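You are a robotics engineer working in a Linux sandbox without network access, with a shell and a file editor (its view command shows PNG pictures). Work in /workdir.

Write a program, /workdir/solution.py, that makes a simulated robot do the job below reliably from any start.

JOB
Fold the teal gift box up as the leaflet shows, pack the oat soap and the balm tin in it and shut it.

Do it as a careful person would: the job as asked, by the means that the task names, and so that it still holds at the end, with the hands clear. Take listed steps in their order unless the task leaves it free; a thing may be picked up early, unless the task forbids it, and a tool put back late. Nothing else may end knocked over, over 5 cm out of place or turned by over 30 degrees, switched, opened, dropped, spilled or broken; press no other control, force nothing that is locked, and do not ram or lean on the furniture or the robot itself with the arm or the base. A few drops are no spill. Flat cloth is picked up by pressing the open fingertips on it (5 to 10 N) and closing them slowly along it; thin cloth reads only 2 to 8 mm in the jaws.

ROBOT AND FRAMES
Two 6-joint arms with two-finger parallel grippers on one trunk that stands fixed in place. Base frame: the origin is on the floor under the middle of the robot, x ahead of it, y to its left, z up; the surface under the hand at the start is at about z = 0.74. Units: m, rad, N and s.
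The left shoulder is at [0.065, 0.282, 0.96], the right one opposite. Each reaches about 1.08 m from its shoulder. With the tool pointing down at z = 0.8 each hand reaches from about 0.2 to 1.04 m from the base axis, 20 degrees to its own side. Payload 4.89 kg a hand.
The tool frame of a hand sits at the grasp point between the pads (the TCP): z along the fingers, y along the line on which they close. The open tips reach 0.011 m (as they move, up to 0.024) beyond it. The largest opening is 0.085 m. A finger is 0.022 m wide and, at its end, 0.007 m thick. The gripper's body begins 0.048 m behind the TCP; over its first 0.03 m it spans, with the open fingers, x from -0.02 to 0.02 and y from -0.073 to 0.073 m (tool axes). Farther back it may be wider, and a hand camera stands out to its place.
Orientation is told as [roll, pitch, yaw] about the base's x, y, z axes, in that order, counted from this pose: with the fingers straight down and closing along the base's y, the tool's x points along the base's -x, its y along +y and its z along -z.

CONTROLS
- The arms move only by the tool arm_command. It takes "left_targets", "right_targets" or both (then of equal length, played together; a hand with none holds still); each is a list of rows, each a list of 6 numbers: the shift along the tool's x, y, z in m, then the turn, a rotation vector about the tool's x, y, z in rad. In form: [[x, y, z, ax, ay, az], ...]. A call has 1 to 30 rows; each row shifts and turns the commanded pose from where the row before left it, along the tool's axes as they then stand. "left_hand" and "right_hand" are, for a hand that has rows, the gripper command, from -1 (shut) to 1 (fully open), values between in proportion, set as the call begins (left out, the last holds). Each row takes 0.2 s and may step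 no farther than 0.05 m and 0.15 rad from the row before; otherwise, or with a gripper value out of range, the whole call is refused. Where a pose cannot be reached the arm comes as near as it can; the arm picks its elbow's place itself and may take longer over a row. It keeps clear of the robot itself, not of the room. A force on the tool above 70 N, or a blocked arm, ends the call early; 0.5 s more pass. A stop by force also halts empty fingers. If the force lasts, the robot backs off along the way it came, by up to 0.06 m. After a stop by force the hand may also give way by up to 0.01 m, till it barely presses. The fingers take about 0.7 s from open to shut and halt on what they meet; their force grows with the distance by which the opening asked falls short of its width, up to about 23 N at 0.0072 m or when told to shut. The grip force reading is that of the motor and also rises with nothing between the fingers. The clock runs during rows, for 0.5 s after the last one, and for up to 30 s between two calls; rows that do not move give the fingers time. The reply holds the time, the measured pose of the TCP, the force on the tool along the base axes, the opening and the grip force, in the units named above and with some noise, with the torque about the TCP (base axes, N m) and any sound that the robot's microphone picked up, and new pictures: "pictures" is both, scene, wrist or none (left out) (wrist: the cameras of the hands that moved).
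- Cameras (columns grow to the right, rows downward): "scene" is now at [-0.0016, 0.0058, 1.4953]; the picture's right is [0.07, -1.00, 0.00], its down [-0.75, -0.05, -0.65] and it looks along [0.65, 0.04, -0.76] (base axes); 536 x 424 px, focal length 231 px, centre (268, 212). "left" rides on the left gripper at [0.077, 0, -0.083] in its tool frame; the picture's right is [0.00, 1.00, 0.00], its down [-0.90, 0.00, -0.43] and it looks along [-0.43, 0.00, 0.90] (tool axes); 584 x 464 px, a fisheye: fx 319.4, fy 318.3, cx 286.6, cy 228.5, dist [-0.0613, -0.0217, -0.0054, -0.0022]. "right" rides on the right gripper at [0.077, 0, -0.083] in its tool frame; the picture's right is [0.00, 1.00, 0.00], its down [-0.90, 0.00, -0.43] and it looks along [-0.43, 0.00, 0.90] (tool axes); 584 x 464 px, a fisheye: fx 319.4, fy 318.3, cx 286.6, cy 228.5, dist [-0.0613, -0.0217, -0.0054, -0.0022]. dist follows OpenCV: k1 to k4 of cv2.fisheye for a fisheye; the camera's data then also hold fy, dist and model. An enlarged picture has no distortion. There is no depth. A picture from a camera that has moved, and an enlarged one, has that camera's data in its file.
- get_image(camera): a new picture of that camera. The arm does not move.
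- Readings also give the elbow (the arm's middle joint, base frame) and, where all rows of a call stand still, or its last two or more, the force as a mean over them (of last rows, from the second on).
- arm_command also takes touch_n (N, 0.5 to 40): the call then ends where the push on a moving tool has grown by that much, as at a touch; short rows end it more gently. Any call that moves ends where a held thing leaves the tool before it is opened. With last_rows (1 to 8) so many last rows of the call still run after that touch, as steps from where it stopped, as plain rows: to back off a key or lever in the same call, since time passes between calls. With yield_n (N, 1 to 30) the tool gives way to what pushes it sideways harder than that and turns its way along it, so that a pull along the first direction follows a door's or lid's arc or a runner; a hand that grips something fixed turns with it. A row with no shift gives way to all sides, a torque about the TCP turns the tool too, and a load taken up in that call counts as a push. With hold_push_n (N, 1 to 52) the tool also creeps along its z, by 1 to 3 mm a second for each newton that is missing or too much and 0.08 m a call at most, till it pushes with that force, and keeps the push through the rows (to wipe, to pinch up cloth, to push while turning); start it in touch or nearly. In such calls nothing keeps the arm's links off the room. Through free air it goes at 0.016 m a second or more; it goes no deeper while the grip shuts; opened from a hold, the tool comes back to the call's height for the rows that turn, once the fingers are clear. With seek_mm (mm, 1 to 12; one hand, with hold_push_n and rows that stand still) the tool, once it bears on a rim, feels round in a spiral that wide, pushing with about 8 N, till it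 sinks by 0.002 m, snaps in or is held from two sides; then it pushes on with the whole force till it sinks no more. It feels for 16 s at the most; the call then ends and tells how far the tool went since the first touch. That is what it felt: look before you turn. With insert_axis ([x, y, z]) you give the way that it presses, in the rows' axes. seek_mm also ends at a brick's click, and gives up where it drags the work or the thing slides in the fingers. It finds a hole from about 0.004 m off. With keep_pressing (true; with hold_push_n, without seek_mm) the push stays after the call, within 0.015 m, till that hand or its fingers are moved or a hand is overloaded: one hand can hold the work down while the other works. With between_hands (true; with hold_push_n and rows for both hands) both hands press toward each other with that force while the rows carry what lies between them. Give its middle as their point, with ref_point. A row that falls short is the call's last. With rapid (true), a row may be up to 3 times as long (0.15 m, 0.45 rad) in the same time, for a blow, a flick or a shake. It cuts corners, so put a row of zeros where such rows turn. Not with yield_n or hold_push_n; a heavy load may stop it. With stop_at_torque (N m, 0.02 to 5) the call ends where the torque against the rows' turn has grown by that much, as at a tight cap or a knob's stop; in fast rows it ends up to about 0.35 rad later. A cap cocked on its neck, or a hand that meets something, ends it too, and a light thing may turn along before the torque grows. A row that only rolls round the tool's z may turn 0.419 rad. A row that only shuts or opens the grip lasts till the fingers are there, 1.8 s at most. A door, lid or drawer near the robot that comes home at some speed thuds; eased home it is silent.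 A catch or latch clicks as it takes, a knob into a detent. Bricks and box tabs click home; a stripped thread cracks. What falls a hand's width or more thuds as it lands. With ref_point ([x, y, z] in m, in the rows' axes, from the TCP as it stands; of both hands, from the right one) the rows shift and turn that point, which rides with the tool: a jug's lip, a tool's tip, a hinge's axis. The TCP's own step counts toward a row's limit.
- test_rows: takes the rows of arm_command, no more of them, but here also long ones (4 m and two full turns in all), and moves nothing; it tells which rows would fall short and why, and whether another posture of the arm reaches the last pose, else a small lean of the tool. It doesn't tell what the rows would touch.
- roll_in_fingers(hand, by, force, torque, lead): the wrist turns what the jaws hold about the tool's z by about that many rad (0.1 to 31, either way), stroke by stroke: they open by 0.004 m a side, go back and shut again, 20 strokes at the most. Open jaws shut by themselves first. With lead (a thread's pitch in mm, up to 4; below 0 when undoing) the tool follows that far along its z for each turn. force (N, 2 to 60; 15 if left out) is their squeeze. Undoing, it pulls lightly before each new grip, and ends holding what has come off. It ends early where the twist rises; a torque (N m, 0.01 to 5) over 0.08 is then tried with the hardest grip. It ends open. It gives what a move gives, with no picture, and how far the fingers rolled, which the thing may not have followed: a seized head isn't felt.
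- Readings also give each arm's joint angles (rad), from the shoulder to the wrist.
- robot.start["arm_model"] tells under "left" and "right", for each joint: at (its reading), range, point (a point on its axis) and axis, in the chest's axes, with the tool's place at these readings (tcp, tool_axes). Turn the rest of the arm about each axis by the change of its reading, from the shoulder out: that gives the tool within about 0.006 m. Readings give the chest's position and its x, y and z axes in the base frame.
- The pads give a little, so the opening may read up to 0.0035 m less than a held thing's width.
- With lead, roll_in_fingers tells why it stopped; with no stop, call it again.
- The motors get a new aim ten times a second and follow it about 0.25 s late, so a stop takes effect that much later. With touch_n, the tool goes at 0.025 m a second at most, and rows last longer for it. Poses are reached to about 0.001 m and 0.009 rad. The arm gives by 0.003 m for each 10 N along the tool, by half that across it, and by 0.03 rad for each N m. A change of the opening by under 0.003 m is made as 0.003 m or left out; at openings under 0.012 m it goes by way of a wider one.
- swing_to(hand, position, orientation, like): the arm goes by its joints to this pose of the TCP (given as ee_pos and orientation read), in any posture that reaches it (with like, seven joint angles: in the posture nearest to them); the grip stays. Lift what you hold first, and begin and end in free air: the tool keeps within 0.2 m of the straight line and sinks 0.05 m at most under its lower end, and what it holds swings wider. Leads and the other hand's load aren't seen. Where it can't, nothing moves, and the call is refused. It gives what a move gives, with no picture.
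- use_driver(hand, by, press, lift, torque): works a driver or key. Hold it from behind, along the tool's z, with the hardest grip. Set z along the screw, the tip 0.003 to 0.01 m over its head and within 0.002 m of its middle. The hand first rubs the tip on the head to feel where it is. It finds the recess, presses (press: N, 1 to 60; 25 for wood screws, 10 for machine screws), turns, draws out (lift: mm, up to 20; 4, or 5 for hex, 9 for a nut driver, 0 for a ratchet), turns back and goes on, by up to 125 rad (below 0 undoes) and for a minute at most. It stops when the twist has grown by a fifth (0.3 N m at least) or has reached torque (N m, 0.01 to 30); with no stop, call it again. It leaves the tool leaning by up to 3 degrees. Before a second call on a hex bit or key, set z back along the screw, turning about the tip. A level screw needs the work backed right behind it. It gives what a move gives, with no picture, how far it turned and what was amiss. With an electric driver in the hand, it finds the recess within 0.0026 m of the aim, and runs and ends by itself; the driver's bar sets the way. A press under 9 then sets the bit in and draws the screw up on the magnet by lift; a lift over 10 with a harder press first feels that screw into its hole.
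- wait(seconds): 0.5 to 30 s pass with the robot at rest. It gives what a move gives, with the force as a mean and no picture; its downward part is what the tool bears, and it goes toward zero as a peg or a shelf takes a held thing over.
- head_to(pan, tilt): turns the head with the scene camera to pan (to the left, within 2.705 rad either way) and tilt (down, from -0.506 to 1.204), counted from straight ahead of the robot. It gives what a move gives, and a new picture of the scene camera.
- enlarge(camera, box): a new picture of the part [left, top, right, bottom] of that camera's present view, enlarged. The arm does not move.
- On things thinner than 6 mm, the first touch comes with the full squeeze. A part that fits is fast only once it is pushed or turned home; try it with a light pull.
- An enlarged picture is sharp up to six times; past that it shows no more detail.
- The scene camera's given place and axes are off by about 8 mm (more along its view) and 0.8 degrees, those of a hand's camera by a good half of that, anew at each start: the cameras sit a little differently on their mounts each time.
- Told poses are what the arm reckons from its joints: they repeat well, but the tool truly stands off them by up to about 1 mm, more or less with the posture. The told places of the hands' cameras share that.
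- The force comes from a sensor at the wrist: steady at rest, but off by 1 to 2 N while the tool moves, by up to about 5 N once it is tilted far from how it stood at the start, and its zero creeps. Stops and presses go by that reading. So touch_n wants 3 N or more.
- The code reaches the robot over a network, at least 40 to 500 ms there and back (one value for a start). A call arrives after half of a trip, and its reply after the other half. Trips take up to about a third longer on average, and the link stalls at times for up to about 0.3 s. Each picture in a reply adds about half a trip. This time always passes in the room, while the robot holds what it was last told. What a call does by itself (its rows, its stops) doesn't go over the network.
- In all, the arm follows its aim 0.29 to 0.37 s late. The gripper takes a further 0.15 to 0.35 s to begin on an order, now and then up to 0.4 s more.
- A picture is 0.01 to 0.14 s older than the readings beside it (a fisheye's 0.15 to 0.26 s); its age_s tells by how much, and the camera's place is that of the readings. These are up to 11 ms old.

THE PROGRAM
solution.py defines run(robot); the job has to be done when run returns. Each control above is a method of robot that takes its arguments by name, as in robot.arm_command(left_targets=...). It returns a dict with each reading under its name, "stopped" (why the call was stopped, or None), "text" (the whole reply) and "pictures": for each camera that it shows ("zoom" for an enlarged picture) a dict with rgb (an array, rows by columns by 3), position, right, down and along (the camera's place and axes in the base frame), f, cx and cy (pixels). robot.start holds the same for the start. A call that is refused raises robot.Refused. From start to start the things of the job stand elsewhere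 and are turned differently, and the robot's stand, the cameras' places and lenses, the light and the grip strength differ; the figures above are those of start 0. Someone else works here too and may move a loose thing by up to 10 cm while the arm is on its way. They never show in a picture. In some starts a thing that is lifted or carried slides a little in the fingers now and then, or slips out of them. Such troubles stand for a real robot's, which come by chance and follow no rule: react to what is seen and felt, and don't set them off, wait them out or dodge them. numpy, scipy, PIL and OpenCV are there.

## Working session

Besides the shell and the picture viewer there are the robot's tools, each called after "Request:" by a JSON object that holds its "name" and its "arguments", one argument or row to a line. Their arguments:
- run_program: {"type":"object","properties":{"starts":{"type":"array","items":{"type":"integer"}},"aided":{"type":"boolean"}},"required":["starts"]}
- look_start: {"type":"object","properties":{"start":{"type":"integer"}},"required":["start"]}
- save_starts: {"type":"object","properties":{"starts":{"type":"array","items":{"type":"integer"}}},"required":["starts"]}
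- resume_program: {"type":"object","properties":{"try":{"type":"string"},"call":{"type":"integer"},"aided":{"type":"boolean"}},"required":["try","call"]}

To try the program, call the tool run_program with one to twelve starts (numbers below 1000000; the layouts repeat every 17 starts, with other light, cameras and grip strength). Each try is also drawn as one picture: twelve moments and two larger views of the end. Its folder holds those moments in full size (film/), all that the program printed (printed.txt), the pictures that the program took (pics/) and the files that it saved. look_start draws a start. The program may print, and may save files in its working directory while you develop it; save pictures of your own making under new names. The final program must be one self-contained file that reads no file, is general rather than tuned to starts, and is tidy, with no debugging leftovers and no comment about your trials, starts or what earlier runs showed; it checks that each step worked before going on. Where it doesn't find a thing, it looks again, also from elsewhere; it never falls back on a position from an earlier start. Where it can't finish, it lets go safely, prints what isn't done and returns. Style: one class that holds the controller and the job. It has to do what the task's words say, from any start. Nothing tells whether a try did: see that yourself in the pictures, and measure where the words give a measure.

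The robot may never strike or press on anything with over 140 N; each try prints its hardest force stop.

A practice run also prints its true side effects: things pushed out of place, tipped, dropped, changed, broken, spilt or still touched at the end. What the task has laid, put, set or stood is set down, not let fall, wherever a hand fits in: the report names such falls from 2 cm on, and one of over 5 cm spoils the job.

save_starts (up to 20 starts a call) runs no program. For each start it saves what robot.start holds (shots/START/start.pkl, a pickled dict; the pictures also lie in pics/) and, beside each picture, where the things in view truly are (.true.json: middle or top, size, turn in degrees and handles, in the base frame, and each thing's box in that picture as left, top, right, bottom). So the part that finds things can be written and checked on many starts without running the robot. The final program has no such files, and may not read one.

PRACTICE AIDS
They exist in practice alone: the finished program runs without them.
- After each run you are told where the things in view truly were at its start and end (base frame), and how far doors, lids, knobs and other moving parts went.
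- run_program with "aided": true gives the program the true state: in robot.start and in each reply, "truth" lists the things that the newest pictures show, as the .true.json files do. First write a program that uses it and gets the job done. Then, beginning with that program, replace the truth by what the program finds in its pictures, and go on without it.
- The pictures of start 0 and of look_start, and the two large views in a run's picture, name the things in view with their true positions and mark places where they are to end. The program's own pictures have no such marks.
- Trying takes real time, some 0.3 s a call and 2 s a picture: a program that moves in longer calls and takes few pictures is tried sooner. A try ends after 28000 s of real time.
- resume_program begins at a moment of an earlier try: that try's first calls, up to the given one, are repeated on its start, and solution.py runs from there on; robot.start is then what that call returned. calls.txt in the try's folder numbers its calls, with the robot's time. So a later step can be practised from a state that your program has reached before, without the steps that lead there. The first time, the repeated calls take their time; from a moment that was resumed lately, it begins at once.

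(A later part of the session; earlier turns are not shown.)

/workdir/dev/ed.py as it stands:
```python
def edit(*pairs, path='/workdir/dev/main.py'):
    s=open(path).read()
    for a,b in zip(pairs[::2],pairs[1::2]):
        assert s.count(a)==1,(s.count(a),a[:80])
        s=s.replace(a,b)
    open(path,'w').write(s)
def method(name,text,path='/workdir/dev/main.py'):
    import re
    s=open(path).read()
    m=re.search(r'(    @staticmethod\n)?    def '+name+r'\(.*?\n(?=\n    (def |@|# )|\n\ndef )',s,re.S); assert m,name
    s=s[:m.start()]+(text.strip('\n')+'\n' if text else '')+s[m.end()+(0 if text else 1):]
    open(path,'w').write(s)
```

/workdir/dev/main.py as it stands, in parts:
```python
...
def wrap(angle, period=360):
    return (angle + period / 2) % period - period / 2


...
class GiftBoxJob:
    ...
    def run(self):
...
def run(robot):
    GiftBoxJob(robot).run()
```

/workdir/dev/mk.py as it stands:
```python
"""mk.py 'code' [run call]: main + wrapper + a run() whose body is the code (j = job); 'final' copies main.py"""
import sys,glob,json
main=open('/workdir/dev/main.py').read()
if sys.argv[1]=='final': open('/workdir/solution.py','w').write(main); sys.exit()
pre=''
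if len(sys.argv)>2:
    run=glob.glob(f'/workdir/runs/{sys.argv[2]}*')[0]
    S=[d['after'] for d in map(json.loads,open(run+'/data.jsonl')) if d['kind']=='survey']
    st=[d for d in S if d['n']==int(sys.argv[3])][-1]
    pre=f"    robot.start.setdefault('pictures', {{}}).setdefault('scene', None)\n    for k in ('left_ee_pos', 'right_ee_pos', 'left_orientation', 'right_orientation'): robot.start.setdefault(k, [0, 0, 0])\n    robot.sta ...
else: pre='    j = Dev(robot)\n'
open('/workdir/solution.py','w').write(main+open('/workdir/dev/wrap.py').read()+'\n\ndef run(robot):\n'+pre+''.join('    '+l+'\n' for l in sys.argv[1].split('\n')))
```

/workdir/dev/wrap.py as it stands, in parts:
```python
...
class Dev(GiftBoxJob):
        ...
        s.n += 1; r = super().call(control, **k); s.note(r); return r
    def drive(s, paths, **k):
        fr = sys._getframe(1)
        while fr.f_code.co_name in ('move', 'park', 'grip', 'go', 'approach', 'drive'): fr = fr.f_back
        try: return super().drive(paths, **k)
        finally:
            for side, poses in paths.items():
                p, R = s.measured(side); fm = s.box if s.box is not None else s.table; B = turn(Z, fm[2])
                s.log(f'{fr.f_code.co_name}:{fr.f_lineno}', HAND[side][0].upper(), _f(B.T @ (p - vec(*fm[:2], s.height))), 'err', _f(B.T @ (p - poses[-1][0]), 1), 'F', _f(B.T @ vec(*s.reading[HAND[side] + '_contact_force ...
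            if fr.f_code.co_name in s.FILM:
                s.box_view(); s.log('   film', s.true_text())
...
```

Request:
{"name": "run_program", "arguments": {
  "starts": [0,1,3,9,10,16],
  "aided": true
}}

```text
start 0: the program crashed; ended at 321 s after 164 calls; force stops 0; side effects: none; picture: runs/046_start0/film.png
truly, at the start (base frame, m): teal gift box middle [0.635, 0.048, 0.741], turned -76.0 degrees; oat soap middle [0.715, 0.309, 0.749], turned 82.0 degrees; teal gift box inside top [0.639, 0.049, 0.743], turned -76.0 degrees; balm tin middle [0.594, -0.226, 0.749], turned 32.0 degrees; teal gift box right inner wall middle [0.682, -0.141, 0.741], turned to 0.0 degrees (shut 90.0, open 0.0); teal gift box right wall top middle [0.673, -0.108, 0.741], turned to 0.0 degrees (shut 90.0, open 0.0); teal gift box right outer wall middle [0.665, -0.074, 0.741], turned to -0.0 degrees (shut 90.0, open 0.0); teal gift box right front ear middle [0.581, -0.083, 0.741], turned to -0.0 degrees (shut 90.0, open 0.0); teal gift box left inner wall middle [0.589, 0.236, 0.741], turned to 0.0 degrees (shut 90.0, open 0.0); teal gift box right back ear middle [0.744, -0.043, 0.741], turned to 0.0 degrees (shut 90.0, open 0.0); teal gift box left wall top middle [0.597, 0.203, 0.741], turned to 0.0 degrees (shut 90.0, open 0.0); teal gift box left outer wall middle [0.606, 0.169, 0.741], turned to -0.0 degrees (shut 90.0, open 0.0); teal gift box left front ear middle [0.527, 0.138, 0.741], turned to -0.0 degrees (shut 90.0, open 0.0); teal gift box left back ear middle [0.69, 0.178, 0.741], turned to 0.0 degrees (shut 90.0, open 0.0); teal gift box right lid wing middle [0.825, -0.014, 0.741], turned to 0.0 degrees (shut 90.0, open 0.0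); teal gift box front wall middle [0.553, 0.027, 0.741], turned to 0.0 degrees (shut 90.0, open 0.0)
truly, at the end (base frame, m): teal gift box middle [0.55, 0.0, 0.742], turned -91.0 degrees; oat soap middle [0.72, 0.405, 0.749], turned 82.0 degrees; teal gift box inside top [0.554, -0.001, 0.743], turned -91.0 degrees; balm tin middle [0.584, -0.38, 0.749], turned 33.0 degrees; teal gift box left inner wall middle [0.554, 0.194, 0.741], turned to 0.1 degrees (shut 90.0, open 0.0); teal gift box left wall top middle [0.553, 0.159, 0.742], turned to -0.1 degrees (shut 90.0, open 0.0); teal gift box left outer wall middle [0.553, 0.125, 0.742], turned to 0.0 degrees (shut 90.0, open 0.0); teal gift box left back ear middle [0.612, 0.112, 0.771], turned to -10.3 degrees (shut 90.0, open 0.0); teal gift box left front ear middle [0.492, 0.114, 0.771], turned to -8.5 degrees (shut 90.0, open 0.0); teal gift box left lid wing middle [0.612, 0.104, 0.857], turned to 1.0 degrees (shut 90.0, open 0.0); teal gift box back wall middle [0.606, -0.001, 0.773], turned to 86.3 degrees (shut 90.0, open 0.0); teal gift box front wall middle [0.494, 0.001, 0.773], turned to 85.5 degrees (shut 90.0, open 0.0); teal gift box lid middle [0.611, -0.001, 0.857], turned to 1.3 degrees (shut 90.0, open 0.0); teal gift box right inner wall middle [0.547, -0.195, 0.742], turned to 0.0 degrees (shut 90.0, open 0.0); teal gift box right lid wing middle [0.608, -0.107, 0.857], turned to 1.3 degrees (shut 90.0, open 0.0); teal gift box right wall top middle [0.548, -0.16, 0.742], turned to -0.0 degrees (shut 90.0, open 0.0)
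truly, parts that move: teal gift box right inner wall turns from 90 (shut) to 0 (open) degrees: 0 at the start, 0 to 0.1 on the way, 0 at the end; teal gift box right wall top turns from 90 (shut) to 0 (open) degrees: 0 at the start, -0.1 to 0 on the way, -0 at the end; teal gift box right outer wall turns from 90 (shut) to 0 (open) degrees: -0 at the start, -0 to 0.1 on the way, 0 at the end; teal gift box right front ear turns from 90 (shut) to 0 (open) degrees: -0 at the start, -21 to -0 on the way, -8.5 at the end; teal gift box left inner wall turns from 90 (shut) to 0 (open) degrees: 0 at the start, 0 to 0.2 on the way, 0.1 at the end; teal gift box right back ear turns from 90 (shut) to 0 (open) degrees: 0 at the start, -24.2 to 0 on the way, -10.3 at the end; teal gift box left wall top turns from 90 (shut) to 0 (open) degrees: 0 at the start, -0.1 to 0 on the way, -0.1 at the end; teal gift box left outer wall turns from 90 (shut) to 0 (open) degrees: -0 at the start, -0.4 to -0 on the way, 0 at the end
Traceback (most recent call last):
  File "solution.py", line 1287, in run
    j.run()
    ~~~~~^^
  File "solution.py", line 1177, in run
    steps[0][1]()
    ~~~~~~~~~~~^^
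  File "solution.py", line 1149, in raise_walls
    self.fold(fold_back_wall, {'back wall': 78})
    ~~~~~~~~~^^^^^^^^^^^^^^^^^^^^^^^^^^^^^^^^^^^
  File "solution.py", line 1118, in fold
    self.attempt('folding the ' + ' and '.join(least), act,
    ~~~~~~~~~~~~^^^^^^^^^^^^^^^^^^^^^^^^^^^^^^^^^^^^^^^^^^^
  File "solution.py", line 1108, in attempt
    act()
    ~~~^^
  File "solution.py", line 1145, in fold_back_wall
    self.fold_back_wall()
    ~~~~~~~~~~~~~~~~~~~^^
  File "solution.py", line 893, in fold_back_wall
    self.lift_off(LEFT)
    ~~~~~~~~~~~~~^^^^^^
  File "solution.py", line 748, in lift_off
    self.drive({side: [shifted(self.aim[side], z=12)] for side in sides}, step=6)
    ~~~~~~~~~~^^^^^^^^^^^^^^^^^^^^^^^^^^^^^^^^^^^^^^^^^^^^^^^^^^^^^^^^^^^^^^^^^^^
  File "solution.py", line 1216, in drive
    try: return super().drive(paths, **k)
                ~~~~~~~~~~~~~^^^^^^^^^^^^
  File "solution.py", line 290, in drive
    return self.drive(rest, width, step, spin, **options)
           ~~~~~~~~~~^^^^^^^^^^^^^^^^^^^^^^^^^^^^^^^^^^^^
TypeError: Dev.drive() takes 2 positional arguments but 5 were given

start 1: the program crashed; ended at 323 s after 173 calls; force stops 0; side effects: none; picture: runs/046_start1/film.png
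truly, at the start (base frame, m): teal gift box middle [0.781, -0.038, 0.741], turned 97.0 degrees; oat soap middle [0.73, 0.273, 0.749], turned -83.0 degrees; teal gift box inside top [0.777, -0.039, 0.743], turned 97.0 degrees; balm tin middle [0.654, -0.319, 0.749], turned 116.0 degrees; teal gift box left inner wall middle [0.803, -0.231, 0.741], turned to 0.0 degrees (shut 90.0, open 0.0); teal gift box left wall top middle [0.799, -0.197, 0.741], turned to 0.0 degrees (shut 90.0, open 0.0); teal gift box left back ear middle [0.71, -0.161, 0.741], turned to 0.0 degrees (shut 90.0, open 0.0); teal gift box left lid wing middle [0.624, -0.162, 0.741], turned to 0.0 degrees (shut 90.0, open 0.0); teal gift box left outer wall middle [0.795, -0.163, 0.741], turned to -0.0 degrees (shut 90.0, open 0.0); teal gift box left front ear middle [0.877, -0.142, 0.741], turned to -0.0 degrees (shut 90.0, open 0.0); teal gift box right inner wall middle [0.759, 0.154, 0.741], turned to 0.0 degrees (shut 90.0, open 0.0); teal gift box right wall top middle [0.763, 0.12, 0.741], turned to 0.0 degrees (shut 90.0, open 0.0); teal gift box back wall middle [0.696, -0.048, 0.741], turned to -0.0 degrees (shut 90.0, open 0.0); teal gift box lid middle [0.613, -0.058, 0.741], turned to -0.0 degrees (shut 90.0, open 0.0); teal gift box right back ear middle [0.684, 0.065, 0.741], turned to 0.0 degrees (shut 90.0, open 0.0); teal gift box right outer wall middle [0.767, 0.086, 0.741], turned to -0.0 degrees (shut 90.0, open 0.0)
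truly, at the end (base frame, m): teal gift box middle [0.651, 0.003, 0.742], turned -91.0 degrees; oat soap middle [0.72, 0.376, 0.749], turned -83.0 degrees; teal gift box inside top [0.655, 0.003, 0.743], turned -91.0 degrees; balm tin middle [0.666, -0.381, 0.749], turned 117.0 degrees; teal gift box left inner wall middle [0.655, 0.197, 0.742], turned to 0.2 degrees (shut 90.0, open 0.0); teal gift box left wall top middle [0.655, 0.163, 0.742], turned to -0.2 degrees (shut 90.0, open 0.0); teal gift box left outer wall middle [0.654, 0.128, 0.742], turned to -0.0 degrees (shut 90.0, open 0.0); teal gift box left front ear middle [0.594, 0.118, 0.771], turned to -8.2 degrees (shut 90.0, open 0.0); teal gift box left back ear middle [0.714, 0.115, 0.771], turned to -12.4 degrees (shut 90.0, open 0.0); teal gift box left lid wing middle [0.712, 0.107, 0.857], turned to 0.1 degrees (shut 90.0, open 0.0); teal gift box front wall middle [0.595, 0.004, 0.773], turned to 85.4 degrees (shut 90.0, open 0.0); teal gift box back wall middle [0.707, 0.002, 0.773], turned to 87.2 degrees (shut 90.0, open 0.0); teal gift box lid middle [0.71, 0.002, 0.857], turned to 1.3 degrees (shut 90.0, open 0.0); teal gift box right inner wall middle [0.647, -0.191, 0.742], turned to 0.0 degrees (shut 90.0, open 0.0); teal gift box right lid wing middle [0.707, -0.103, 0.857], turned to 1.3 degrees (shut 90.0, open 0.0); teal gift box right wall top middle [0.648, -0.157, 0.742], turned to 0.1 degrees (shut 90.0, open 0.0)
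truly, parts that move: teal gift box left inner wall turns from 90 (shut) to 0 (open) degrees: 0 at the start, 0 to 0.2 on the way, 0.2 at the end; teal gift box left wall top turns from 90 (shut) to 0 (open) degrees: 0 at the start, -0.2 to 0 on the way, -0.2 at the end; teal gift box left back ear turns from 90 (shut) to 0 (open) degrees: 0 at the start, -27.7 to 0.1 on the way, -12.4 at the end; teal gift box left lid wing turns from 90 (shut) to 0 (open) degrees: 0 at the start, 0 to 0.1 on the way, 0.1 at the end; teal gift box left outer wall turns from 90 (shut) to 0 (open) degrees: -0 at the start, -0 to 0.1 on the way, -0 at the end; teal gift box left front ear turns from 90 (shut) to 0 (open) degrees: -0 at the start, -20.4 to -0 on the way, -8.2 at the end; teal gift box right inner wall turns from 90 (shut) to 0 (open) degrees: 0 at the start, 0 to 0.1 on the way, 0 at the end; teal gift box right wall top turns from 90 (shut) to 0 (open) degrees: 0 at the start, -0.1 to 0.1 on the way, 0.1 at the end
Traceback (most recent call last):
  File "solution.py", line 1287, in run
    j.run()
    ~~~~~^^
  File "solution.py", line 1177, in run
    steps[0][1]()
    ~~~~~~~~~~~^^
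  File "solution.py", line 1149, in raise_walls
    self.fold(fold_back_wall, {'back wall': 78})
    ~~~~~~~~~^^^^^^^^^^^^^^^^^^^^^^^^^^^^^^^^^^^
  File "solution.py", line 1118, in fold
    self.attempt('folding the ' + ' and '.join(least), act,
    ~~~~~~~~~~~~^^^^^^^^^^^^^^^^^^^^^^^^^^^^^^^^^^^^^^^^^^^
  File "solution.py", line 1108, in attempt
    act()
    ~~~^^
  File "solution.py", line 1145, in fold_back_wall
    self.fold_back_wall()
    ~~~~~~~~~~~~~~~~~~~^^
  File "solution.py", line 893, in fold_back_wall
    self.lift_off(LEFT)
    ~~~~~~~~~~~~~^^^^^^
  File "solution.py", line 748, in lift_off
    self.drive({side: [shifted(self.aim[side], z=12)] for side in sides}, step=6)
    ~~~~~~~~~~^^^^^^^^^^^^^^^^^^^^^^^^^^^^^^^^^^^^^^^^^^^^^^^^^^^^^^^^^^^^^^^^^^^
  File "solution.py", line 1216, in drive
    try: return super().drive(paths, **k)
                ~~~~~~~~~~~~~^^^^^^^^^^^^
  File "solution.py", line 290, in drive
    return self.drive(rest, width, step, spin, **options)
           ~~~~~~~~~~^^^^^^^^^^^^^^^^^^^^^^^^^^^^^^^^^^^^
TypeError: Dev.drive() takes 2 positional arguments but 5 were given

start 3: the program crashed; ended at 324 s after 174 calls; force stops 0; side effects: none; picture: runs/046_start3/film.png
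truly, at the start (base frame, m): teal gift box middle [0.607, 0.072, 0.741], turned -122.0 degrees; oat soap middle [0.835, 0.294, 0.749], turned 167.0 degrees; teal gift box inside top [0.611, 0.07, 0.743], turned -122.0 degrees; balm tin middle [0.736, -0.237, 0.749], turned 42.0 degrees; teal gift box right lid wing middle [0.694, -0.108, 0.741], turned to 0.0 degrees (shut 90.0, open 0.0); teal gift box right back ear middle [0.617, -0.069, 0.741], turned to 0.0 degrees (shut 90.0, open 0.0); teal gift box left inner wall middle [0.712, 0.236, 0.741], turned to 0.0 degrees (shut 90.0, open 0.0); teal gift box tuck flap middle [0.818, -0.062, 0.741], turned to -0.0 degrees (shut 90.0, open 0.0); teal gift box lid middle [0.75, -0.019, 0.741], turned to -0.0 degrees (shut 90.0, open 0.0); teal gift box left wall top middle [0.693, 0.207, 0.741], turned to 0.0 degrees (shut 90.0, open 0.0); teal gift box left front ear middle [0.597, 0.213, 0.741], turned to -0.0 degrees (shut 90.0, open 0.0); teal gift box right inner wall middle [0.503, -0.092, 0.741], turned to 0.0 degrees (shut 90.0, open 0.0); teal gift box right wall top middle [0.522, -0.063, 0.741], turned to 0.0 degrees (shut 90.0, open 0.0); teal gift box left outer wall middle [0.674, 0.177, 0.741], turned to -0.0 degrees (shut 90.0, open 0.0); teal gift box right outer wall middle [0.54, -0.034, 0.741], turned to -0.0 degrees (shut 90.0, open 0.0); teal gift box back wall middle [0.68, 0.026, 0.741], turned to -0.0 degrees (shut 90.0, open 0.0)
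truly, at the end (base frame, m): teal gift box middle [0.553, 0.0, 0.742], turned -92.0 degrees; oat soap middle [0.726, 0.378, 0.749], turned 168.0 degrees; teal gift box inside top [0.557, 0.0, 0.743], turned -92.0 degrees; balm tin middle [0.724, -0.38, 0.749], turned 44.0 degrees; teal gift box left inner wall middle [0.558, 0.194, 0.742], turned to 0.1 degrees (shut 90.0, open 0.0); teal gift box left wall top middle [0.557, 0.16, 0.742], turned to -0.2 degrees (shut 90.0, open 0.0); teal gift box left outer wall middle [0.556, 0.125, 0.742], turned to 0.0 degrees (shut 90.0, open 0.0); teal gift box left front ear middle [0.496, 0.115, 0.771], turned to -8.0 degrees (shut 90.0, open 0.0); teal gift box left back ear middle [0.616, 0.112, 0.771], turned to -9.7 degrees (shut 90.0, open 0.0); teal gift box left lid wing middle [0.616, 0.104, 0.857], turned to 0.1 degrees (shut 90.0, open 0.0); teal gift box front wall middle [0.496, 0.002, 0.773], turned to 85.3 degrees (shut 90.0, open 0.0); teal gift box back wall middle [0.609, -0.001, 0.773], turned to 86.0 degrees (shut 90.0, open 0.0); teal gift box lid middle [0.613, -0.001, 0.857], turned to 1.4 degrees (shut 90.0, open 0.0); teal gift box right inner wall middle [0.547, -0.194, 0.742], turned to 0.0 degrees (shut 90.0, open 0.0); teal gift box right lid wing middle [0.61, -0.107, 0.857], turned to 1.3 degrees (shut 90.0, open 0.0); teal gift box right wall top middle [0.548, -0.16, 0.742], turned to 0.0 degrees (shut 90.0, open 0.0)
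truly, parts that move: teal gift box right lid wing turns from 90 (shut) to 0 (open) degrees: 0 at the start, 0 to 1.4 on the way, 1.3 at the end; teal gift box right back ear turns from 90 (shut) to 0 (open) degrees: 0 at the start, -23.1 to 0 on the way, -9.7 at the end; teal gift box left inner wall turns from 90 (shut) to 0 (open) degrees: 0 at the start, 0 to 0.2 on the way, 0.1 at the end; teal gift box tuck flap turns from 90 (shut) to 0 (open) degrees: -0 at the start, -0 to 0.1 on the way, 0 at the end; teal gift box lid turns from 90 (shut) to 0 (open) degrees: -0 at the start, -0.1 to 8.6 on the way, 1.4 at the end; teal gift box left wall top turns from 90 (shut) to 0 (open) degrees: 0 at the start, -0.2 to 0 on the way, -0.2 at the end; teal gift box left front ear turns from 90 (shut) to 0 (open) degrees: -0 at the start, -20.2 to -0 on the way, -8 at the end; teal gift box right inner wall turns from 90 (shut) to 0 (open) degrees: 0 at the start, 0 to 0 on the way, 0 at the end
Traceback (most recent call last):
  File "solution.py", line 1287, in run
    j.run()
    ~~~~~^^
  File "solution.py", line 1177, in run
    steps[0][1]()
    ~~~~~~~~~~~^^
  File "solution.py", line 1149, in raise_walls
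    self.fold(fold_back_wall, {'back wall': 78})
    ~~~~~~~~~^^^^^^^^^^^^^^^^^^^^^^^^^^^^^^^^^^^
  File "solution.py", line 1118, in fold
    self.attempt('folding the ' + ' and '.join(least), act,
    ~~~~~~~~~~~~^^^^^^^^^^^^^^^^^^^^^^^^^^^^^^^^^^^^^^^^^^^
  File "solution.py", line 1108, in attempt
    act()
    ~~~^^
  File "solution.py", line 1145, in fold_back_wall
    self.fold_back_wall()
    ~~~~~~~~~~~~~~~~~~~^^
  File "solution.py", line 893, in fold_back_wall
    self.lift_off(LEFT)
    ~~~~~~~~~~~~~^^^^^^
  File "solution.py", line 748, in lift_off
    self.drive({side: [shifted(self.aim[side], z=12)] for side in sides}, step=6)
    ~~~~~~~~~~^^^^^^^^^^^^^^^^^^^^^^^^^^^^^^^^^^^^^^^^^^^^^^^^^^^^^^^^^^^^^^^^^^^
  File "solution.py", line 1216, in drive
    try: return super().drive(paths, **k)
                ~~~~~~~~~~~~~^^^^^^^^^^^^
  File "solution.py", line 290, in drive
    return self.drive(rest, width, step, spin, **options)
           ~~~~~~~~~~^^^^^^^^^^^^^^^^^^^^^^^^^^^^^^^^^^^^
TypeError: Dev.drive() takes 2 positional arguments but 5 were given

start 9: the program crashed; ended at 301 s after 142 calls; force stops 0; side effects: none; picture: runs/046_start9/film.png
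truly, at the start (base frame, m): teal gift box middle [0.731, 0.087, 0.741], turned -157.0 degrees; oat soap middle [0.713, 0.389, 0.749], turned -112.0 degrees; teal gift box inside top [0.733, 0.084, 0.743], turned -157.0 degrees; balm tin middle [0.628, -0.284, 0.749], turned -92.0 degrees; teal gift box right lid wing middle [0.702, -0.11, 0.741], turned to 0.0 degrees (shut 90.0, open 0.0); teal gift box right back ear middle [0.66, -0.035, 0.741], turned to 0.0 degrees (shut 90.0, open 0.0); teal gift box right inner wall middle [0.553, 0.011, 0.741], turned to 0.0 degrees (shut 90.0, open 0.0); teal gift box right wall top middle [0.585, 0.024, 0.741], turned to 0.0 degrees (shut 90.0, open 0.0); teal gift box right outer wall middle [0.617, 0.038, 0.741], turned to -0.0 degrees (shut 90.0, open 0.0); teal gift box lid middle [0.799, -0.068, 0.741], turned to -0.0 degrees (shut 90.0, open 0.0); teal gift box tuck flap middle [0.83, -0.142, 0.741], turned to -0.0 degrees (shut 90.0, open 0.0); teal gift box back wall middle [0.765, 0.009, 0.741], turned to -0.0 degrees (shut 90.0, open 0.0); teal gift box right front ear middle [0.594, 0.12, 0.741], turned to -0.0 degrees (shut 90.0, open 0.0); teal gift box front wall middle [0.698, 0.166, 0.741], turned to 0.0 degrees (shut 90.0, open 0.0); teal gift box left front ear middle [0.803, 0.21, 0.741], turned to -0.0 degrees (shut 90.0, open 0.0); teal gift box left lid wing middle [0.895, -0.027, 0.741], turned to 0.0 degrees (shut 90.0, open 0.0)
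truly, at the end (base frame, m): teal gift box middle [0.555, -0.001, 0.742], turned -90.0 degrees; oat soap middle [0.713, 0.389, 0.749], turned -112.0 degrees; teal gift box inside top [0.559, -0.001, 0.743], turned -90.0 degrees; balm tin middle [0.622, -0.381, 0.749], turned -92.0 degrees; teal gift box left inner wall middle [0.557, 0.193, 0.742], turned to 0.2 degrees (shut 90.0, open 0.0); teal gift box left wall top middle [0.556, 0.159, 0.742], turned to -0.1 degrees (shut 90.0, open 0.0); teal gift box left outer wall middle [0.556, 0.124, 0.742], turned to -0.0 degrees (shut 90.0, open 0.0); teal gift box left back ear middle [0.616, 0.112, 0.771], turned to -8.9 degrees (shut 90.0, open 0.0); teal gift box left front ear middle [0.496, 0.113, 0.771], turned to -7.6 degrees (shut 90.0, open 0.0); teal gift box left lid wing middle [0.618, 0.104, 0.857], turned to 0.0 degrees (shut 90.0, open 0.0); teal gift box back wall middle [0.612, -0.001, 0.773], turned to 85.7 degrees (shut 90.0, open 0.0); teal gift box front wall middle [0.499, -0.001, 0.773], turned to 85.2 degrees (shut 90.0, open 0.0); teal gift box lid middle [0.617, -0.001, 0.857], turned to 1.3 degrees (shut 90.0, open 0.0); teal gift box right inner wall middle [0.554, -0.195, 0.742], turned to -0.0 degrees (shut 90.0, open 0.0); teal gift box right lid wing middle [0.616, -0.107, 0.857], turned to 1.3 degrees (shut 90.0, open 0.0); teal gift box right wall top middle [0.554, -0.161, 0.742], turned to 0.0 degrees (shut 90.0, open 0.0)
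truly, parts that move: teal gift box right lid wing turns from 90 (shut) to 0 (open) degrees: 0 at the start, 0 to 1.4 on the way, 1.3 at the end; teal gift box right back ear turns from 90 (shut) to 0 (open) degrees: 0 at the start, -21.6 to 0 on the way, -8.9 at the end; teal gift box right inner wall turns from 90 (shut) to 0 (open) degrees: 0 at the start, 0 to 0 on the way, -0 at the end; teal gift box right wall top turns from 90 (shut) to 0 (open) degrees: 0 at the start, 0 to 0 on the way, 0 at the end; teal gift box right outer wall turns from 90 (shut) to 0 (open) degrees: -0 at the start, -0.4 to -0 on the way, 0 at the end; teal gift box lid turns from 90 (shut) to 0 (open) degrees: -0 at the start, -0 to 9 on the way, 1.3 at the end; teal gift box tuck flap turns from 90 (shut) to 0 (open) degrees: -0 at the start, -0 to -0 on the way, 0 at the end; teal gift box back wall turns from 90 (shut) to 0 (open) degrees: -0 at the start, -0 to 145.6 on the way, 85.7 at the end
Traceback (most recent call last):
  File "solution.py", line 1287, in run
    j.run()
    ~~~~~^^
  File "solution.py", line 1177, in run
    steps[0][1]()
    ~~~~~~~~~~~^^
  File "solution.py", line 1149, in raise_walls
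    self.fold(fold_back_wall, {'back wall': 78})
    ~~~~~~~~~^^^^^^^^^^^^^^^^^^^^^^^^^^^^^^^^^^^
  File "solution.py", line 1118, in fold
    self.attempt('folding the ' + ' and '.join(least), act,
    ~~~~~~~~~~~~^^^^^^^^^^^^^^^^^^^^^^^^^^^^^^^^^^^^^^^^^^^
  File "solution.py", line 1108, in attempt
    act()
    ~~~^^
  File "solution.py", line 1145, in fold_back_wall
    self.fold_back_wall()
    ~~~~~~~~~~~~~~~~~~~^^
  File "solution.py", line 893, in fold_back_wall
    self.lift_off(LEFT)
    ~~~~~~~~~~~~~^^^^^^
  File "solution.py", line 748, in lift_off
    self.drive({side: [shifted(self.aim[side], z=12)] for side in sides}, step=6)
    ~~~~~~~~~~^^^^^^^^^^^^^^^^^^^^^^^^^^^^^^^^^^^^^^^^^^^^^^^^^^^^^^^^^^^^^^^^^^^
  File "solution.py", line 1216, in drive
    try: return super().drive(paths, **k)
                ~~~~~~~~~~~~~^^^^^^^^^^^^
  File "solution.py", line 290, in drive
    return self.drive(rest, width, step, spin, **options)
           ~~~~~~~~~~^^^^^^^^^^^^^^^^^^^^^^^^^^^^^^^^^^^^
TypeError: Dev.drive() takes 2 positional arguments but 5 were given

start 10: the program crashed; ended at 337 s after 165 calls; force stops 0; side effects: none; picture: runs/046_start10/film.png
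truly, at the start (base frame, m): teal gift box middle [0.676, -0.154, 0.741], turned -40.0 degrees; oat soap middle [0.782, 0.267, 0.749], turned 169.0 degrees; teal gift box inside top [0.678, -0.151, 0.743], turned -40.0 degrees; balm tin middle [0.587, -0.351, 0.749], turned 59.0 degrees; teal gift box front wall middle [0.621, -0.22, 0.741], turned to 0.0 degrees (shut 90.0, open 0.0); teal gift box right front ear middle [0.709, -0.291, 0.741], turned to -0.0 degrees (shut 90.0, open 0.0); teal gift box left front ear middle [0.534, -0.146, 0.741], turned to -0.0 degrees (shut 90.0, open 0.0); teal gift box left lid wing middle [0.703, 0.044, 0.741], turned to 0.0 degrees (shut 90.0, open 0.0); teal gift box right outer wall middle [0.772, -0.234, 0.741], turned to -0.0 degrees (shut 90.0, open 0.0); teal gift box left outer wall middle [0.579, -0.074, 0.741], turned to -0.0 degrees (shut 90.0, open 0.0); teal gift box left back ear middle [0.642, -0.017, 0.741], turned to 0.0 degrees (shut 90.0, open 0.0); teal gift box right wall top middle [0.799, -0.256, 0.741], turned to 0.0 degrees (shut 90.0, open 0.0); teal gift box left wall top middle [0.553, -0.052, 0.741], turned to 0.0 degrees (shut 90.0, open 0.0); teal gift box tuck flap middle [0.835, 0.038, 0.741], turned to -0.0 degrees (shut 90.0, open 0.0); teal gift box right inner wall middle [0.825, -0.278, 0.741], turned to 0.0 degrees (shut 90.0, open 0.0); teal gift box left inner wall middle [0.526, -0.03, 0.741], turned to 0.0 degrees (shut 90.0, open 0.0)
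truly, at the end (base frame, m): teal gift box middle [0.556, 0.002, 0.742], turned -90.0 degrees; oat soap middle [0.722, 0.38, 0.749], turned 177.0 degrees; teal gift box inside top [0.56, 0.002, 0.743], turned -90.0 degrees; balm tin middle [0.584, -0.44, 0.749], turned 59.0 degrees; teal gift box left inner wall middle [0.557, 0.196, 0.742], turned to 0.2 degrees (shut 90.0, open 0.0); teal gift box left wall top middle [0.557, 0.162, 0.742], turned to -0.2 degrees (shut 90.0, open 0.0); teal gift box left outer wall middle [0.557, 0.127, 0.742], turned to -0.0 degrees (shut 90.0, open 0.0); teal gift box left back ear middle [0.617, 0.115, 0.771], turned to -10.6 degrees (shut 90.0, open 0.0); teal gift box left front ear middle [0.496, 0.116, 0.771], turned to -9.9 degrees (shut 90.0, open 0.0); teal gift box left lid wing middle [0.616, 0.107, 0.857], turned to 1.2 degrees (shut 90.0, open 0.0); teal gift box back wall middle [0.611, 0.002, 0.773], turned to 86.5 degrees (shut 90.0, open 0.0); teal gift box front wall middle [0.499, 0.002, 0.773], turned to 86.0 degrees (shut 90.0, open 0.0); teal gift box lid middle [0.615, 0.001, 0.857], turned to 1.4 degrees (shut 90.0, open 0.0); teal gift box right inner wall middle [0.554, -0.192, 0.742], turned to 0.0 degrees (shut 90.0, open 0.0); teal gift box right lid wing middle [0.614, -0.104, 0.857], turned to 1.3 degrees (shut 90.0, open 0.0); teal gift box right wall top middle [0.554, -0.158, 0.742], turned to -0.0 degrees (shut 90.0, open 0.0)
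truly, parts that move: teal gift box front wall turns from 90 (shut) to 0 (open) degrees: 0 at the start, 0 to 144.7 on the way, 86 at the end; teal gift box right front ear turns from 90 (shut) to 0 (open) degrees: -0 at the start, -23 to -0 on the way, -9.9 at the end; teal gift box left front ear turns from 90 (shut) to 0 (open) degrees: -0 at the start, -23 to -0 on the way, -9.9 at the end; teal gift box left lid wing turns from 90 (shut) to 0 (open) degrees: 0 at the start, 0 to 1.2 on the way, 1.2 at the end; teal gift box right outer wall turns from 90 (shut) to 0 (open) degrees: -0 at the start, -0 to -0 on the way, 0 at the end; teal gift box left outer wall turns from 90 (shut) to 0 (open) degrees: -0 at the start, -0.4 to 0.2 on the way, -0 at the end; teal gift box left back ear turns from 90 (shut) to 0 (open) degrees: 0 at the start, -24.5 to 0 on the way, -10.6 at the end; teal gift box right wall top turns from 90 (shut) to 0 (open) degrees: 0 at the start, -0.1 to 0 on the way, -0 at the end
Traceback (most recent call last):
  File "solution.py", line 1287, in run
    j.run()
    ~~~~~^^
  File "solution.py", line 1177, in run
    steps[0][1]()
    ~~~~~~~~~~~^^
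  File "solution.py", line 1149, in raise_walls
    self.fold(fold_back_wall, {'back wall': 78})
    ~~~~~~~~~^^^^^^^^^^^^^^^^^^^^^^^^^^^^^^^^^^^
  File "solution.py", line 1118, in fold
    self.attempt('folding the ' + ' and '.join(least), act,
    ~~~~~~~~~~~~^^^^^^^^^^^^^^^^^^^^^^^^^^^^^^^^^^^^^^^^^^^
  File "solution.py", line 1108, in attempt
    act()
    ~~~^^
  File "solution.py", line 1145, in fold_back_wall
    self.fold_back_wall()
    ~~~~~~~~~~~~~~~~~~~^^
  File "solution.py", line 893, in fold_back_wall
    self.lift_off(LEFT)
    ~~~~~~~~~~~~~^^^^^^
  File "solution.py", line 748, in lift_off
    self.drive({side: [shifted(self.aim[side], z=12)] for side in sides}, step=6)
    ~~~~~~~~~~^^^^^^^^^^^^^^^^^^^^^^^^^^^^^^^^^^^^^^^^^^^^^^^^^^^^^^^^^^^^^^^^^^^
  File "solution.py", line 1216, in drive
    try: return super().drive(paths, **k)
                ~~~~~~~~~~~~~^^^^^^^^^^^^
  File "solution.py", line 290, in drive
    return self.drive(rest, width, step, spin, **options)
           ~~~~~~~~~~^^^^^^^^^^^^^^^^^^^^^^^^^^^^^^^^^^^^
TypeError: Dev.drive() takes 2 positional arguments but 5 were given

start 16: the program ran to its end; ended at 254 s after 138 calls; force stops 1, the hardest at 70 N; side effects: none; picture: runs/046_start16/film.png
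truly, at the start (base frame, m): teal gift box middle [0.628, -0.134, 0.741], turned -57.0 degrees; oat soap middle [0.576, 0.099, 0.749], turned -44.0 degrees; teal gift box inside top [0.632, -0.132, 0.743], turned -57.0 degrees; balm tin middle [0.637, -0.394, 0.749], turned 87.0 degrees; teal gift box left back ear middle [0.637, 0.007, 0.741], turned to 0.0 degrees (shut 90.0, open 0.0); teal gift box left inner wall middle [0.523, 0.029, 0.741], turned to 0.0 degrees (shut 90.0, open 0.0); teal gift box left wall top middle [0.541, 0.0, 0.741], turned to 0.0 degrees (shut 90.0, open 0.0); teal gift box left lid wing middle [0.713, 0.047, 0.741], turned to 0.0 degrees (shut 90.0, open 0.0); teal gift box left outer wall middle [0.56, -0.029, 0.741], turned to -0.0 degrees (shut 90.0, open 0.0); teal gift box back wall middle [0.7, -0.087, 0.741], turned to -0.0 degrees (shut 90.0, open 0.0); teal gift box left front ear middle [0.496, -0.084, 0.741], turned to -0.0 degrees (shut 90.0, open 0.0); teal gift box lid middle [0.77, -0.042, 0.741], turned to -0.0 degrees (shut 90.0, open 0.0); teal gift box tuck flap middle [0.838, 0.002, 0.741], turned to -0.0 degrees (shut 90.0, open 0.0); teal gift box right front ear middle [0.62, -0.275, 0.741], turned to -0.0 degrees (shut 90.0, open 0.0); teal gift box front wall middle [0.557, -0.18, 0.741], turned to 0.0 degrees (shut 90.0, open 0.0); teal gift box right wall top middle [0.715, -0.268, 0.741], turned to 0.0 degrees (shut 90.0, open 0.0)
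truly, at the end (base frame, m): teal gift box middle [0.477, -0.05, 0.742], turned 0.0 degrees; oat soap middle [0.572, 0.378, 0.749], turned -44.0 degrees; teal gift box inside top [0.477, -0.046, 0.743], turned 0.0 degrees; balm tin middle [0.633, -0.44, 0.749], turned 87.0 degrees; teal gift box left lid wing middle [0.371, 0.119, 0.742], turned to 0.0 degrees (shut 90.0, open 0.0); teal gift box tuck flap middle [0.476, 0.199, 0.741], turned to 0.0 degrees (shut 90.0, open 0.0); teal gift box lid middle [0.476, 0.119, 0.742], turned to -0.0 degrees (shut 90.0, open 0.0); teal gift box left back ear middle [0.363, 0.033, 0.742], turned to 0.0 degrees (shut 90.0, open 0.0); teal gift box back wall middle [0.476, 0.035, 0.742], turned to -0.0 degrees (shut 90.0, open 0.0); teal gift box right lid wing middle [0.581, 0.119, 0.742], turned to 0.1 degrees (shut 90.0, open 0.0); teal gift box left outer wall middle [0.352, -0.051, 0.741], turned to -0.4 degrees (shut 90.0, open 0.0); teal gift box front wall middle [0.477, -0.107, 0.773], turned to 85.8 degrees (shut 90.0, open 0.0); teal gift box left wall top middle [0.317, -0.051, 0.741], turned to 0.0 degrees (shut 90.0, open 0.0); teal gift box left inner wall middle [0.282, -0.051, 0.741], turned to 0.0 degrees (shut 90.0, open 0.0); teal gift box left front ear middle [0.363, -0.111, 0.771], turned to -9.2 degrees (shut 90.0, open 0.0); teal gift box right back ear middle [0.59, 0.034, 0.742], turned to 0.0 degrees (shut 90.0, open 0.0)
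truly, parts that move: teal gift box left back ear turns from 90 (shut) to 0 (open) degrees: 0 at the start, 0 to 0 on the way, 0 at the end; teal gift box left inner wall turns from 90 (shut) to 0 (open) degrees: 0 at the start, 0 to 0 on the way, 0 at the end; teal gift box left wall top turns from 90 (shut) to 0 (open) degrees: 0 at the start, 0 to 0 on the way, 0 at the end; teal gift box left lid wing turns from 90 (shut) to 0 (open) degrees: 0 at the start, 0 to 0 on the way, 0 at the end; teal gift box left outer wall turns from 90 (shut) to 0 (open) degrees: -0 at the start, -0.5 to -0 on the way, -0.4 at the end; teal gift box back wall turns from 90 (shut) to 0 (open) degrees: -0 at the start, -0 to -0 on the way, -0 at the end; teal gift box left front ear turns from 90 (shut) to 0 (open) degrees: -0 at the start, -21.8 to -0 on the way, -9.2 at the end; teal gift box lid turns from 90 (shut) to 0 (open) degrees: -0 at the start, -0 to -0 on the way, -0 at the end
Trying again: a hand fell short: out of reach
Stopped, as a hand fell short: out of reach. Not done: the front and back walls, the ears, the side walls, packing, shutting the lid.
The hands are not clear: a hand fell short: out of reach
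```

```bash
cd /workdir/dev; python3 - <<'EOF'
from ed import *
edit("def drive(s, paths, **k):","def drive(s, paths, *a, **k):","super().drive(paths, **k)","super().drive(paths, *a, **k)",path='/workdir/dev/wrap.py')
edit("""+'\\n\\ndef run(robot):\\n'+pre+""","""+'\\n\\ndef run(robot):\\n    import traceback\\n    try: body(robot)\\n    except Exception: print(traceback.format_exc(limit=-2))\\n\\ndef body(robot):\\n'+pre+""",path='/workdir/dev/mk.py')
EOF
tail -14 ../runs/046_start16/log.txt | cut -c1-170; grep -hE "CALIB|SPOT|TROUBLE" ../runs/046*/log.txt | cut -d']' -f2 | sed 's/ scene(.*right([^)]*)//; s/SPOT //; s/oat //; s/balm //' | cut -c1-62 | paste - - | column -t -s$'\t'
```

```text
[124 230s] lift_off:749 L (-11,362,201) err (0.2,-0.2,0.6) F (-0,0,-1) w0.0 
[125 230s] SURVEY (50.9,45.3,89.7) (1.1,-0.9,-0.3) FW=85/86 RFE=0/-9 LFE=0/-9 agree 201 cpu 0.4
[126 233s] press_down:741 R (37,12,129) err (0.9,0.7,-0.6) F (-1,-0,0) w0.0 
[129 236s] press_down:744 R (36,11,37) err (0.6,-0.3,-0.3) F (-1,0,1) w0.0 
[130 238s] press_down:745 R (36,11,29) err (0.4,-0.2,6.3) F (-5,-1,17) w0.0 
[131 240s] lift_back_wall:847 L (-106,243,100) err (0.1,0.2,86.9) F (-2,2,1) w85.1 
[131 240s] TROUBLE a hand fell short: out of reach
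[132 242s] withdraw:336 R (37,11,30) err (0.6,-0.1,1.0) F (-1,-0,4) w12.4 
[133 245s] withdraw:338 R (53,-9,200) err (-0.1,-0.3,0.1) F (-1,0,0) w12.1 
[134 248s] withdraw:339 R (-14,-260,201) err (0.5,-0.5,0.6) F (0,-0,0) w12.1 
[135 250s] withdraw:336 L (-107,243,100) err (-0.0,0.1,0.0) F (-2,2,1) w85.1 
[136 251s] withdraw:338 L (-107,243,100) err (13.4,-46.6,-100.2) F (-2,3,1) w85.1 
[137 252s] withdraw:336 L (-107,243,100) err (0.0,0.0,0.0) F (-2,2,1) w85.1 
[138 253s] withdraw:338 L (-107,243,100) err (13.5,-46.7,-100.2) F (-2,3,1) w85.1 bash: column: command not found
```

```bash
cd /workdir/runs; grep -E "stopped|!" 046_start16/log.txt | cut -c1-200 | head; grep -hE "CALIB|SPOT|TROUBLE" 046*/log.txt | cut -d']' -f2 | sed 's/ scene(.*right([^)]*)//; s/SPOT //; s/oat //; s/balm //; s/ ([0-9,-]*) err//' | cut -c1-52 | paste - - -; grep TABLE 046*/log.txt | cut -c1-60; ls 046_start16/film
```

```text
[5 10s] feel:613 L (-380,-31,15) err (0.4,-381.1,0.6) F (0,-3,0) w0.0 stopped in row 2 (left hand): the force on the tool changed by as much as was asked; the c
[7 14s] feel:613 L (-380,-4,24) err (0.1,0.2,10.1) F (0,-0,1) w0.0 stopped in row 1 (left hand): the force on the tool changed by as much as was asked; the c
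[11 24s] feel:613 R (380,-31,14) err (-0.5,-381.2,0.1) F (1,-1,-0) w0.0 stopped in row 2 (right hand): the force on the tool changed by as much as was asked; the 
[13 28s] feel:613 R (380,-4,24) err (0.2,0.4,10.2) F (-1,-3,6) w0.0 stopped in row 1 (right hand): the force on the tool passed its limit at 70 N (the reading
[40 74s] set_aside:724 L (-463,231,28) err (0.2,-0.5,0.1) F (-0,-0,0) w46.1 stopped in row 1 (left hand): the force on the tool changed by as much as was asked; the c
 soap scene 0.77 (-3.0,14.0) 0	 tin scene 0.88 (-1.0,10.0) -32	 CALIB (266,238,242,223,209) (-2.1,0.3,0.6) t0 
 soap left 0.73 (0.0,1.0) 0	 soap left 0.70 (0.8,0.5) 0	 tin right 0.90 (0.0,1.0) -32
 tin right 0.90 (0.3,0.6) -33	 CALIB (201,217,248,216,172) (0.3,1.3,0.6) t0 	 soap scene 0.76 (-3.0,-13.0) -1
 tin scene 0.86 (8.0,-9.0) 64	 CALIB (196,180,176,206,202) (-0.2,-1.1,0.1) t0 	 soap left 0.72 (0.0,-2.0) 1
 soap left 0.72 (-1.2,-1.0) 1	 tin right 0.92 (0.0,0.0) 64	 tin right 0.91 (-1.2,1.0) 63
 CALIB (172,226,178,225,243) (-1.7,0.4,-0.1) t0 	 soap scene 0.62 (-1.0,5.0) -3	 tin scene 0.89 (1.0,2.0) -59
 CALIB (256,159,179,157,188) (0.5,0.0,0.1) t0 	 soap left 0.74 (3.0,0.0) -1	 soap scene 0.67 (6.0,0.2) 3
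 soap left 0.73 (3.0,0.2) -1	 soap left 0.76 (3.0,-0.8) -1	 tin right 0.92 (2.0,0.0) -59
 tin right 0.93 (2.0,0.2) -59	 CALIB (218,222,230,207,169) (-1.0,-0.4,0.1) t0 	 soap scene 0.75 (4.0,2.0) 0
 tin scene 0.88 (6.0,0.0) -87	 CALIB (250,162,183,116,174) (-0.5,-0.1,0.0) t0 	 soap left 0.61 (2.0,-3.0) 0
 soap left 0.70 (2.9,-3.0) 0	 tin right 0.92 (2.0,0.0) -87	 tin right 0.92 (1.8,0.0) -87
 CALIB (208,222,243,227,178) (-0.8,0.9,0.1) t0 	 TROUBLE a hand fell short: out of reach	 soap scene 0.69 (-14.0,14.0) 3
 tin scene 0.87 (-14.0,15.0) -42	 CALIB (250,235,202,215,176) (0.3,0.5,-0.1) t0 	 soap left 0.76 (0.0,2.0) 1
 soap left 0.78 (0.3,1.8) 0	 tin right 0.91 (2.0,1.0) -42	 tin scene 0.87 (6.0,0.8) -44
 tin right 0.91 (1.0,0.8) -44	 tin right 0.92 (1.7,1.8) -44	 CALIB (211,225,176,211,244) (-0.3,1.2,0.3) t0 
 soap scene 0.74 (1.0,1.0) 4	 tin scene 0.90 (3.0,-11.0) -88	 CALIB (268,197,217,173,219) (0.5,0.5,-0.0) t0 
 tin right 0.92 (3.0,1.0) -88	 tin right 0.92 (3.2,0.9) -88	 CALIB (195,217,172,185,236) (0.2,-0.2,-0.3) t0 
046_start0/log.txt:[14 30s] TABLE (479.6,-0.3,-90.0) 739.7
046_start1/log.txt:[14 33s] TABLE (579.8,0.0,-90.0) 739.7
046_start10/log.txt:[14 31s] TABLE (480.0,0.2,-90.0) 739.8
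046_start16/log.txt:[14 30s] TABLE (429.9,0.0,-90.0) 740.1
046_start3/log.txt:[14 30s] TABLE (480.0,-0.1,-90.0) 739.9
046_start9/log.txt:[14 32s] TABLE (480.4,-0.0,-90.0) 739.9
00_0s.png
01_14s.png
02_31s.png
03_47s.png
04_64s.png
05_83s.png
06_99s.png
07_123s.png
08_148s.png
09_180s.png
10_220s.png
11_254s.png
```

```bash
cd /workdir/dev; grep -n "def armpts" -A22 geo.py | cut -c1-220; grep -n "def ik" -B8 -A14 geo.py | cut -c1-200
```

```text
55:def armpts(h,q):
56-    p,T,P=fk(h,q,True); w2,a5=P[5]; w1,a4=P[4]; el=P[3][0]; z=T[:,2]; c=p-z*242
57-    u=(c-w2)/np.linalg.norm(c-w2); v=(w2-w1)/np.linalg.norm(w2-w1)
58-    return {'w3':cyl(p-z*190,c-z*58,40,6),'w2':cyl(w2-u*58,c,40,6),'w1':cyl(w1-v*55,w2,40,6),'fore':cyl(el,w1,42,8)}
59-# ---- box
60-def mirror(poly): return [(-x,y) for x,y in poly]
61-PAN={'base':(None,None,None,[(-93,-54),(93,-54),(93,54),(-93,54)]),
62- 'FW':('base',(0,-54),(-1,0),[(-90,-54),(90,-54),(90,-116.7),(-90,-116.7)]),
63- 'BW':('base',(0,54),(1,0),[(-90,54),(90,54),(90,117),(-90,117)]),
64- 'lid':('BW',(0,117),(1,0),[(-82,117),(82,117),(82,221.5),(-82,221.5)]),
65- 'TF':('lid',(0,221.5),(1,0),[(-77.6,221.5),(77.6,221.5),(77.6,260),(71,275),(60,279),(-60,279),(-71,275),(-77.6,260)])}
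66-for n,s in (('R',1),('L',-1)):
67-    m=(lambda p:p) if s>0 else mirror
68-    PAN[n+'FE']=('FW',(s*90,0),(0,-s),m([(90,-57),(135,-57),(139.3,-61),(139.3,-99.5),(114.5,-113.2),(90,-114.5)]))
69-    PAN[n+'BE']=('BW',(s*90,0),(0,-s),m([(90,57),(135,57),(139.3,61),(139.3,99.5),(114.5,113.2),(90,114.5)]))
70-    PAN[n+'OW']=('base',(s*93.3,0),(0,-s),m([(93.3,-55.3),(156.3,-55.3),(156.3,55.3),(93.3,55.3)]))
71-    PAN[n+'WT']=(n+'OW',(s*156.3,0),(0,-s),m([(156.3,-51.2),(163,-51.2),(163,51.2),(156.3,51.2)]))
72-    PAN[n+'IW']=(n+'WT',(s*163,0),(0,-s),m([(163,-51),(224,-48.2),(224,48.2),(163,51)]))
73-    PAN[n+'LW']=('lid',(s*82,0),(0,-s),m([(82,120),(97,123.5),(112,133),(127,150),(136,169),(136,197),(82,216)]))
74-def panel_T(ang):
75-    T={}
76-    for n,(par,piv,ax,poly) in PAN.items():
77-        if par is None: T[n]=(np.eye(3),V(0,0,1.5)); continue
39-    m=AM[h]; R=np.eye(3); t=V(0,0,960); P=[]
40-    for i in range(7):
41-        p=np.array(m['point'][i])*1000; P.append((R@p+t,R@np.array(m['axis'][i])))
42-        if i==2: continue
43-        a=np.array(m['axis'][i]); Q=Rot.from_rotvec(a/np.linalg.norm(a)*(q[i]-m['at'][i])).as_matrix()
44-        t=t+R@(p-Q@p); R=R@Q
45-    p=R@(np.array(m['tcp'])*1000)+t; T=R@np.array(m['tool_axes']).T
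46-    return (p,T,P) if pts else (p,T)
47:def ik(h,p,R,q0=None):
48-    q=np.array(AM[h]['at'] if q0 is None else q0,float); lo,hi=np.array(AM[h]['range']).T
49-    for it in range(60):
50-        pp,T,P=fk(h,q,True); e=np.r_[p-pp,200*Rot.from_matrix(R@T.T).as_rotvec()]
51-        if np.linalg.norm(e)<.3: break
52-        J=np.array([np.r_[np.cross(a,pp-c),200*a] for c,a in P]).T
53-        dq=J.T@np.linalg.solve(J@J.T+np.eye(6)*30,e); q=np.clip(q+dq/max(1,np.abs(dq).max()/.3),lo,hi)
54-    return q,np.linalg.norm(e)
55-def armpts(h,q):
56-    p,T,P=fk(h,q,True); w2,a5=P[5]; w1,a4=P[4]; el=P[3][0]; z=T[:,2]; c=p-z*242
57-    u=(c-w2)/np.linalg.norm(c-w2); v=(w2-w1)/np.linalg.norm(w2-w1)
58-    return {'w3':cyl(p-z*190,c-z*58,40,6),'w2':cyl(w2-u*58,c,40,6),'w1':cyl(w1-v*55,w2,40,6),'fore':cyl(el,w1,42,8)}
59-# ---- box
60-def mirror(poly): return [(-x,y) for x,y in poly]
61-PAN={'base':(None,None,None,[(-93,-54),(93,-54),(93,54),(-93,54)]),
```

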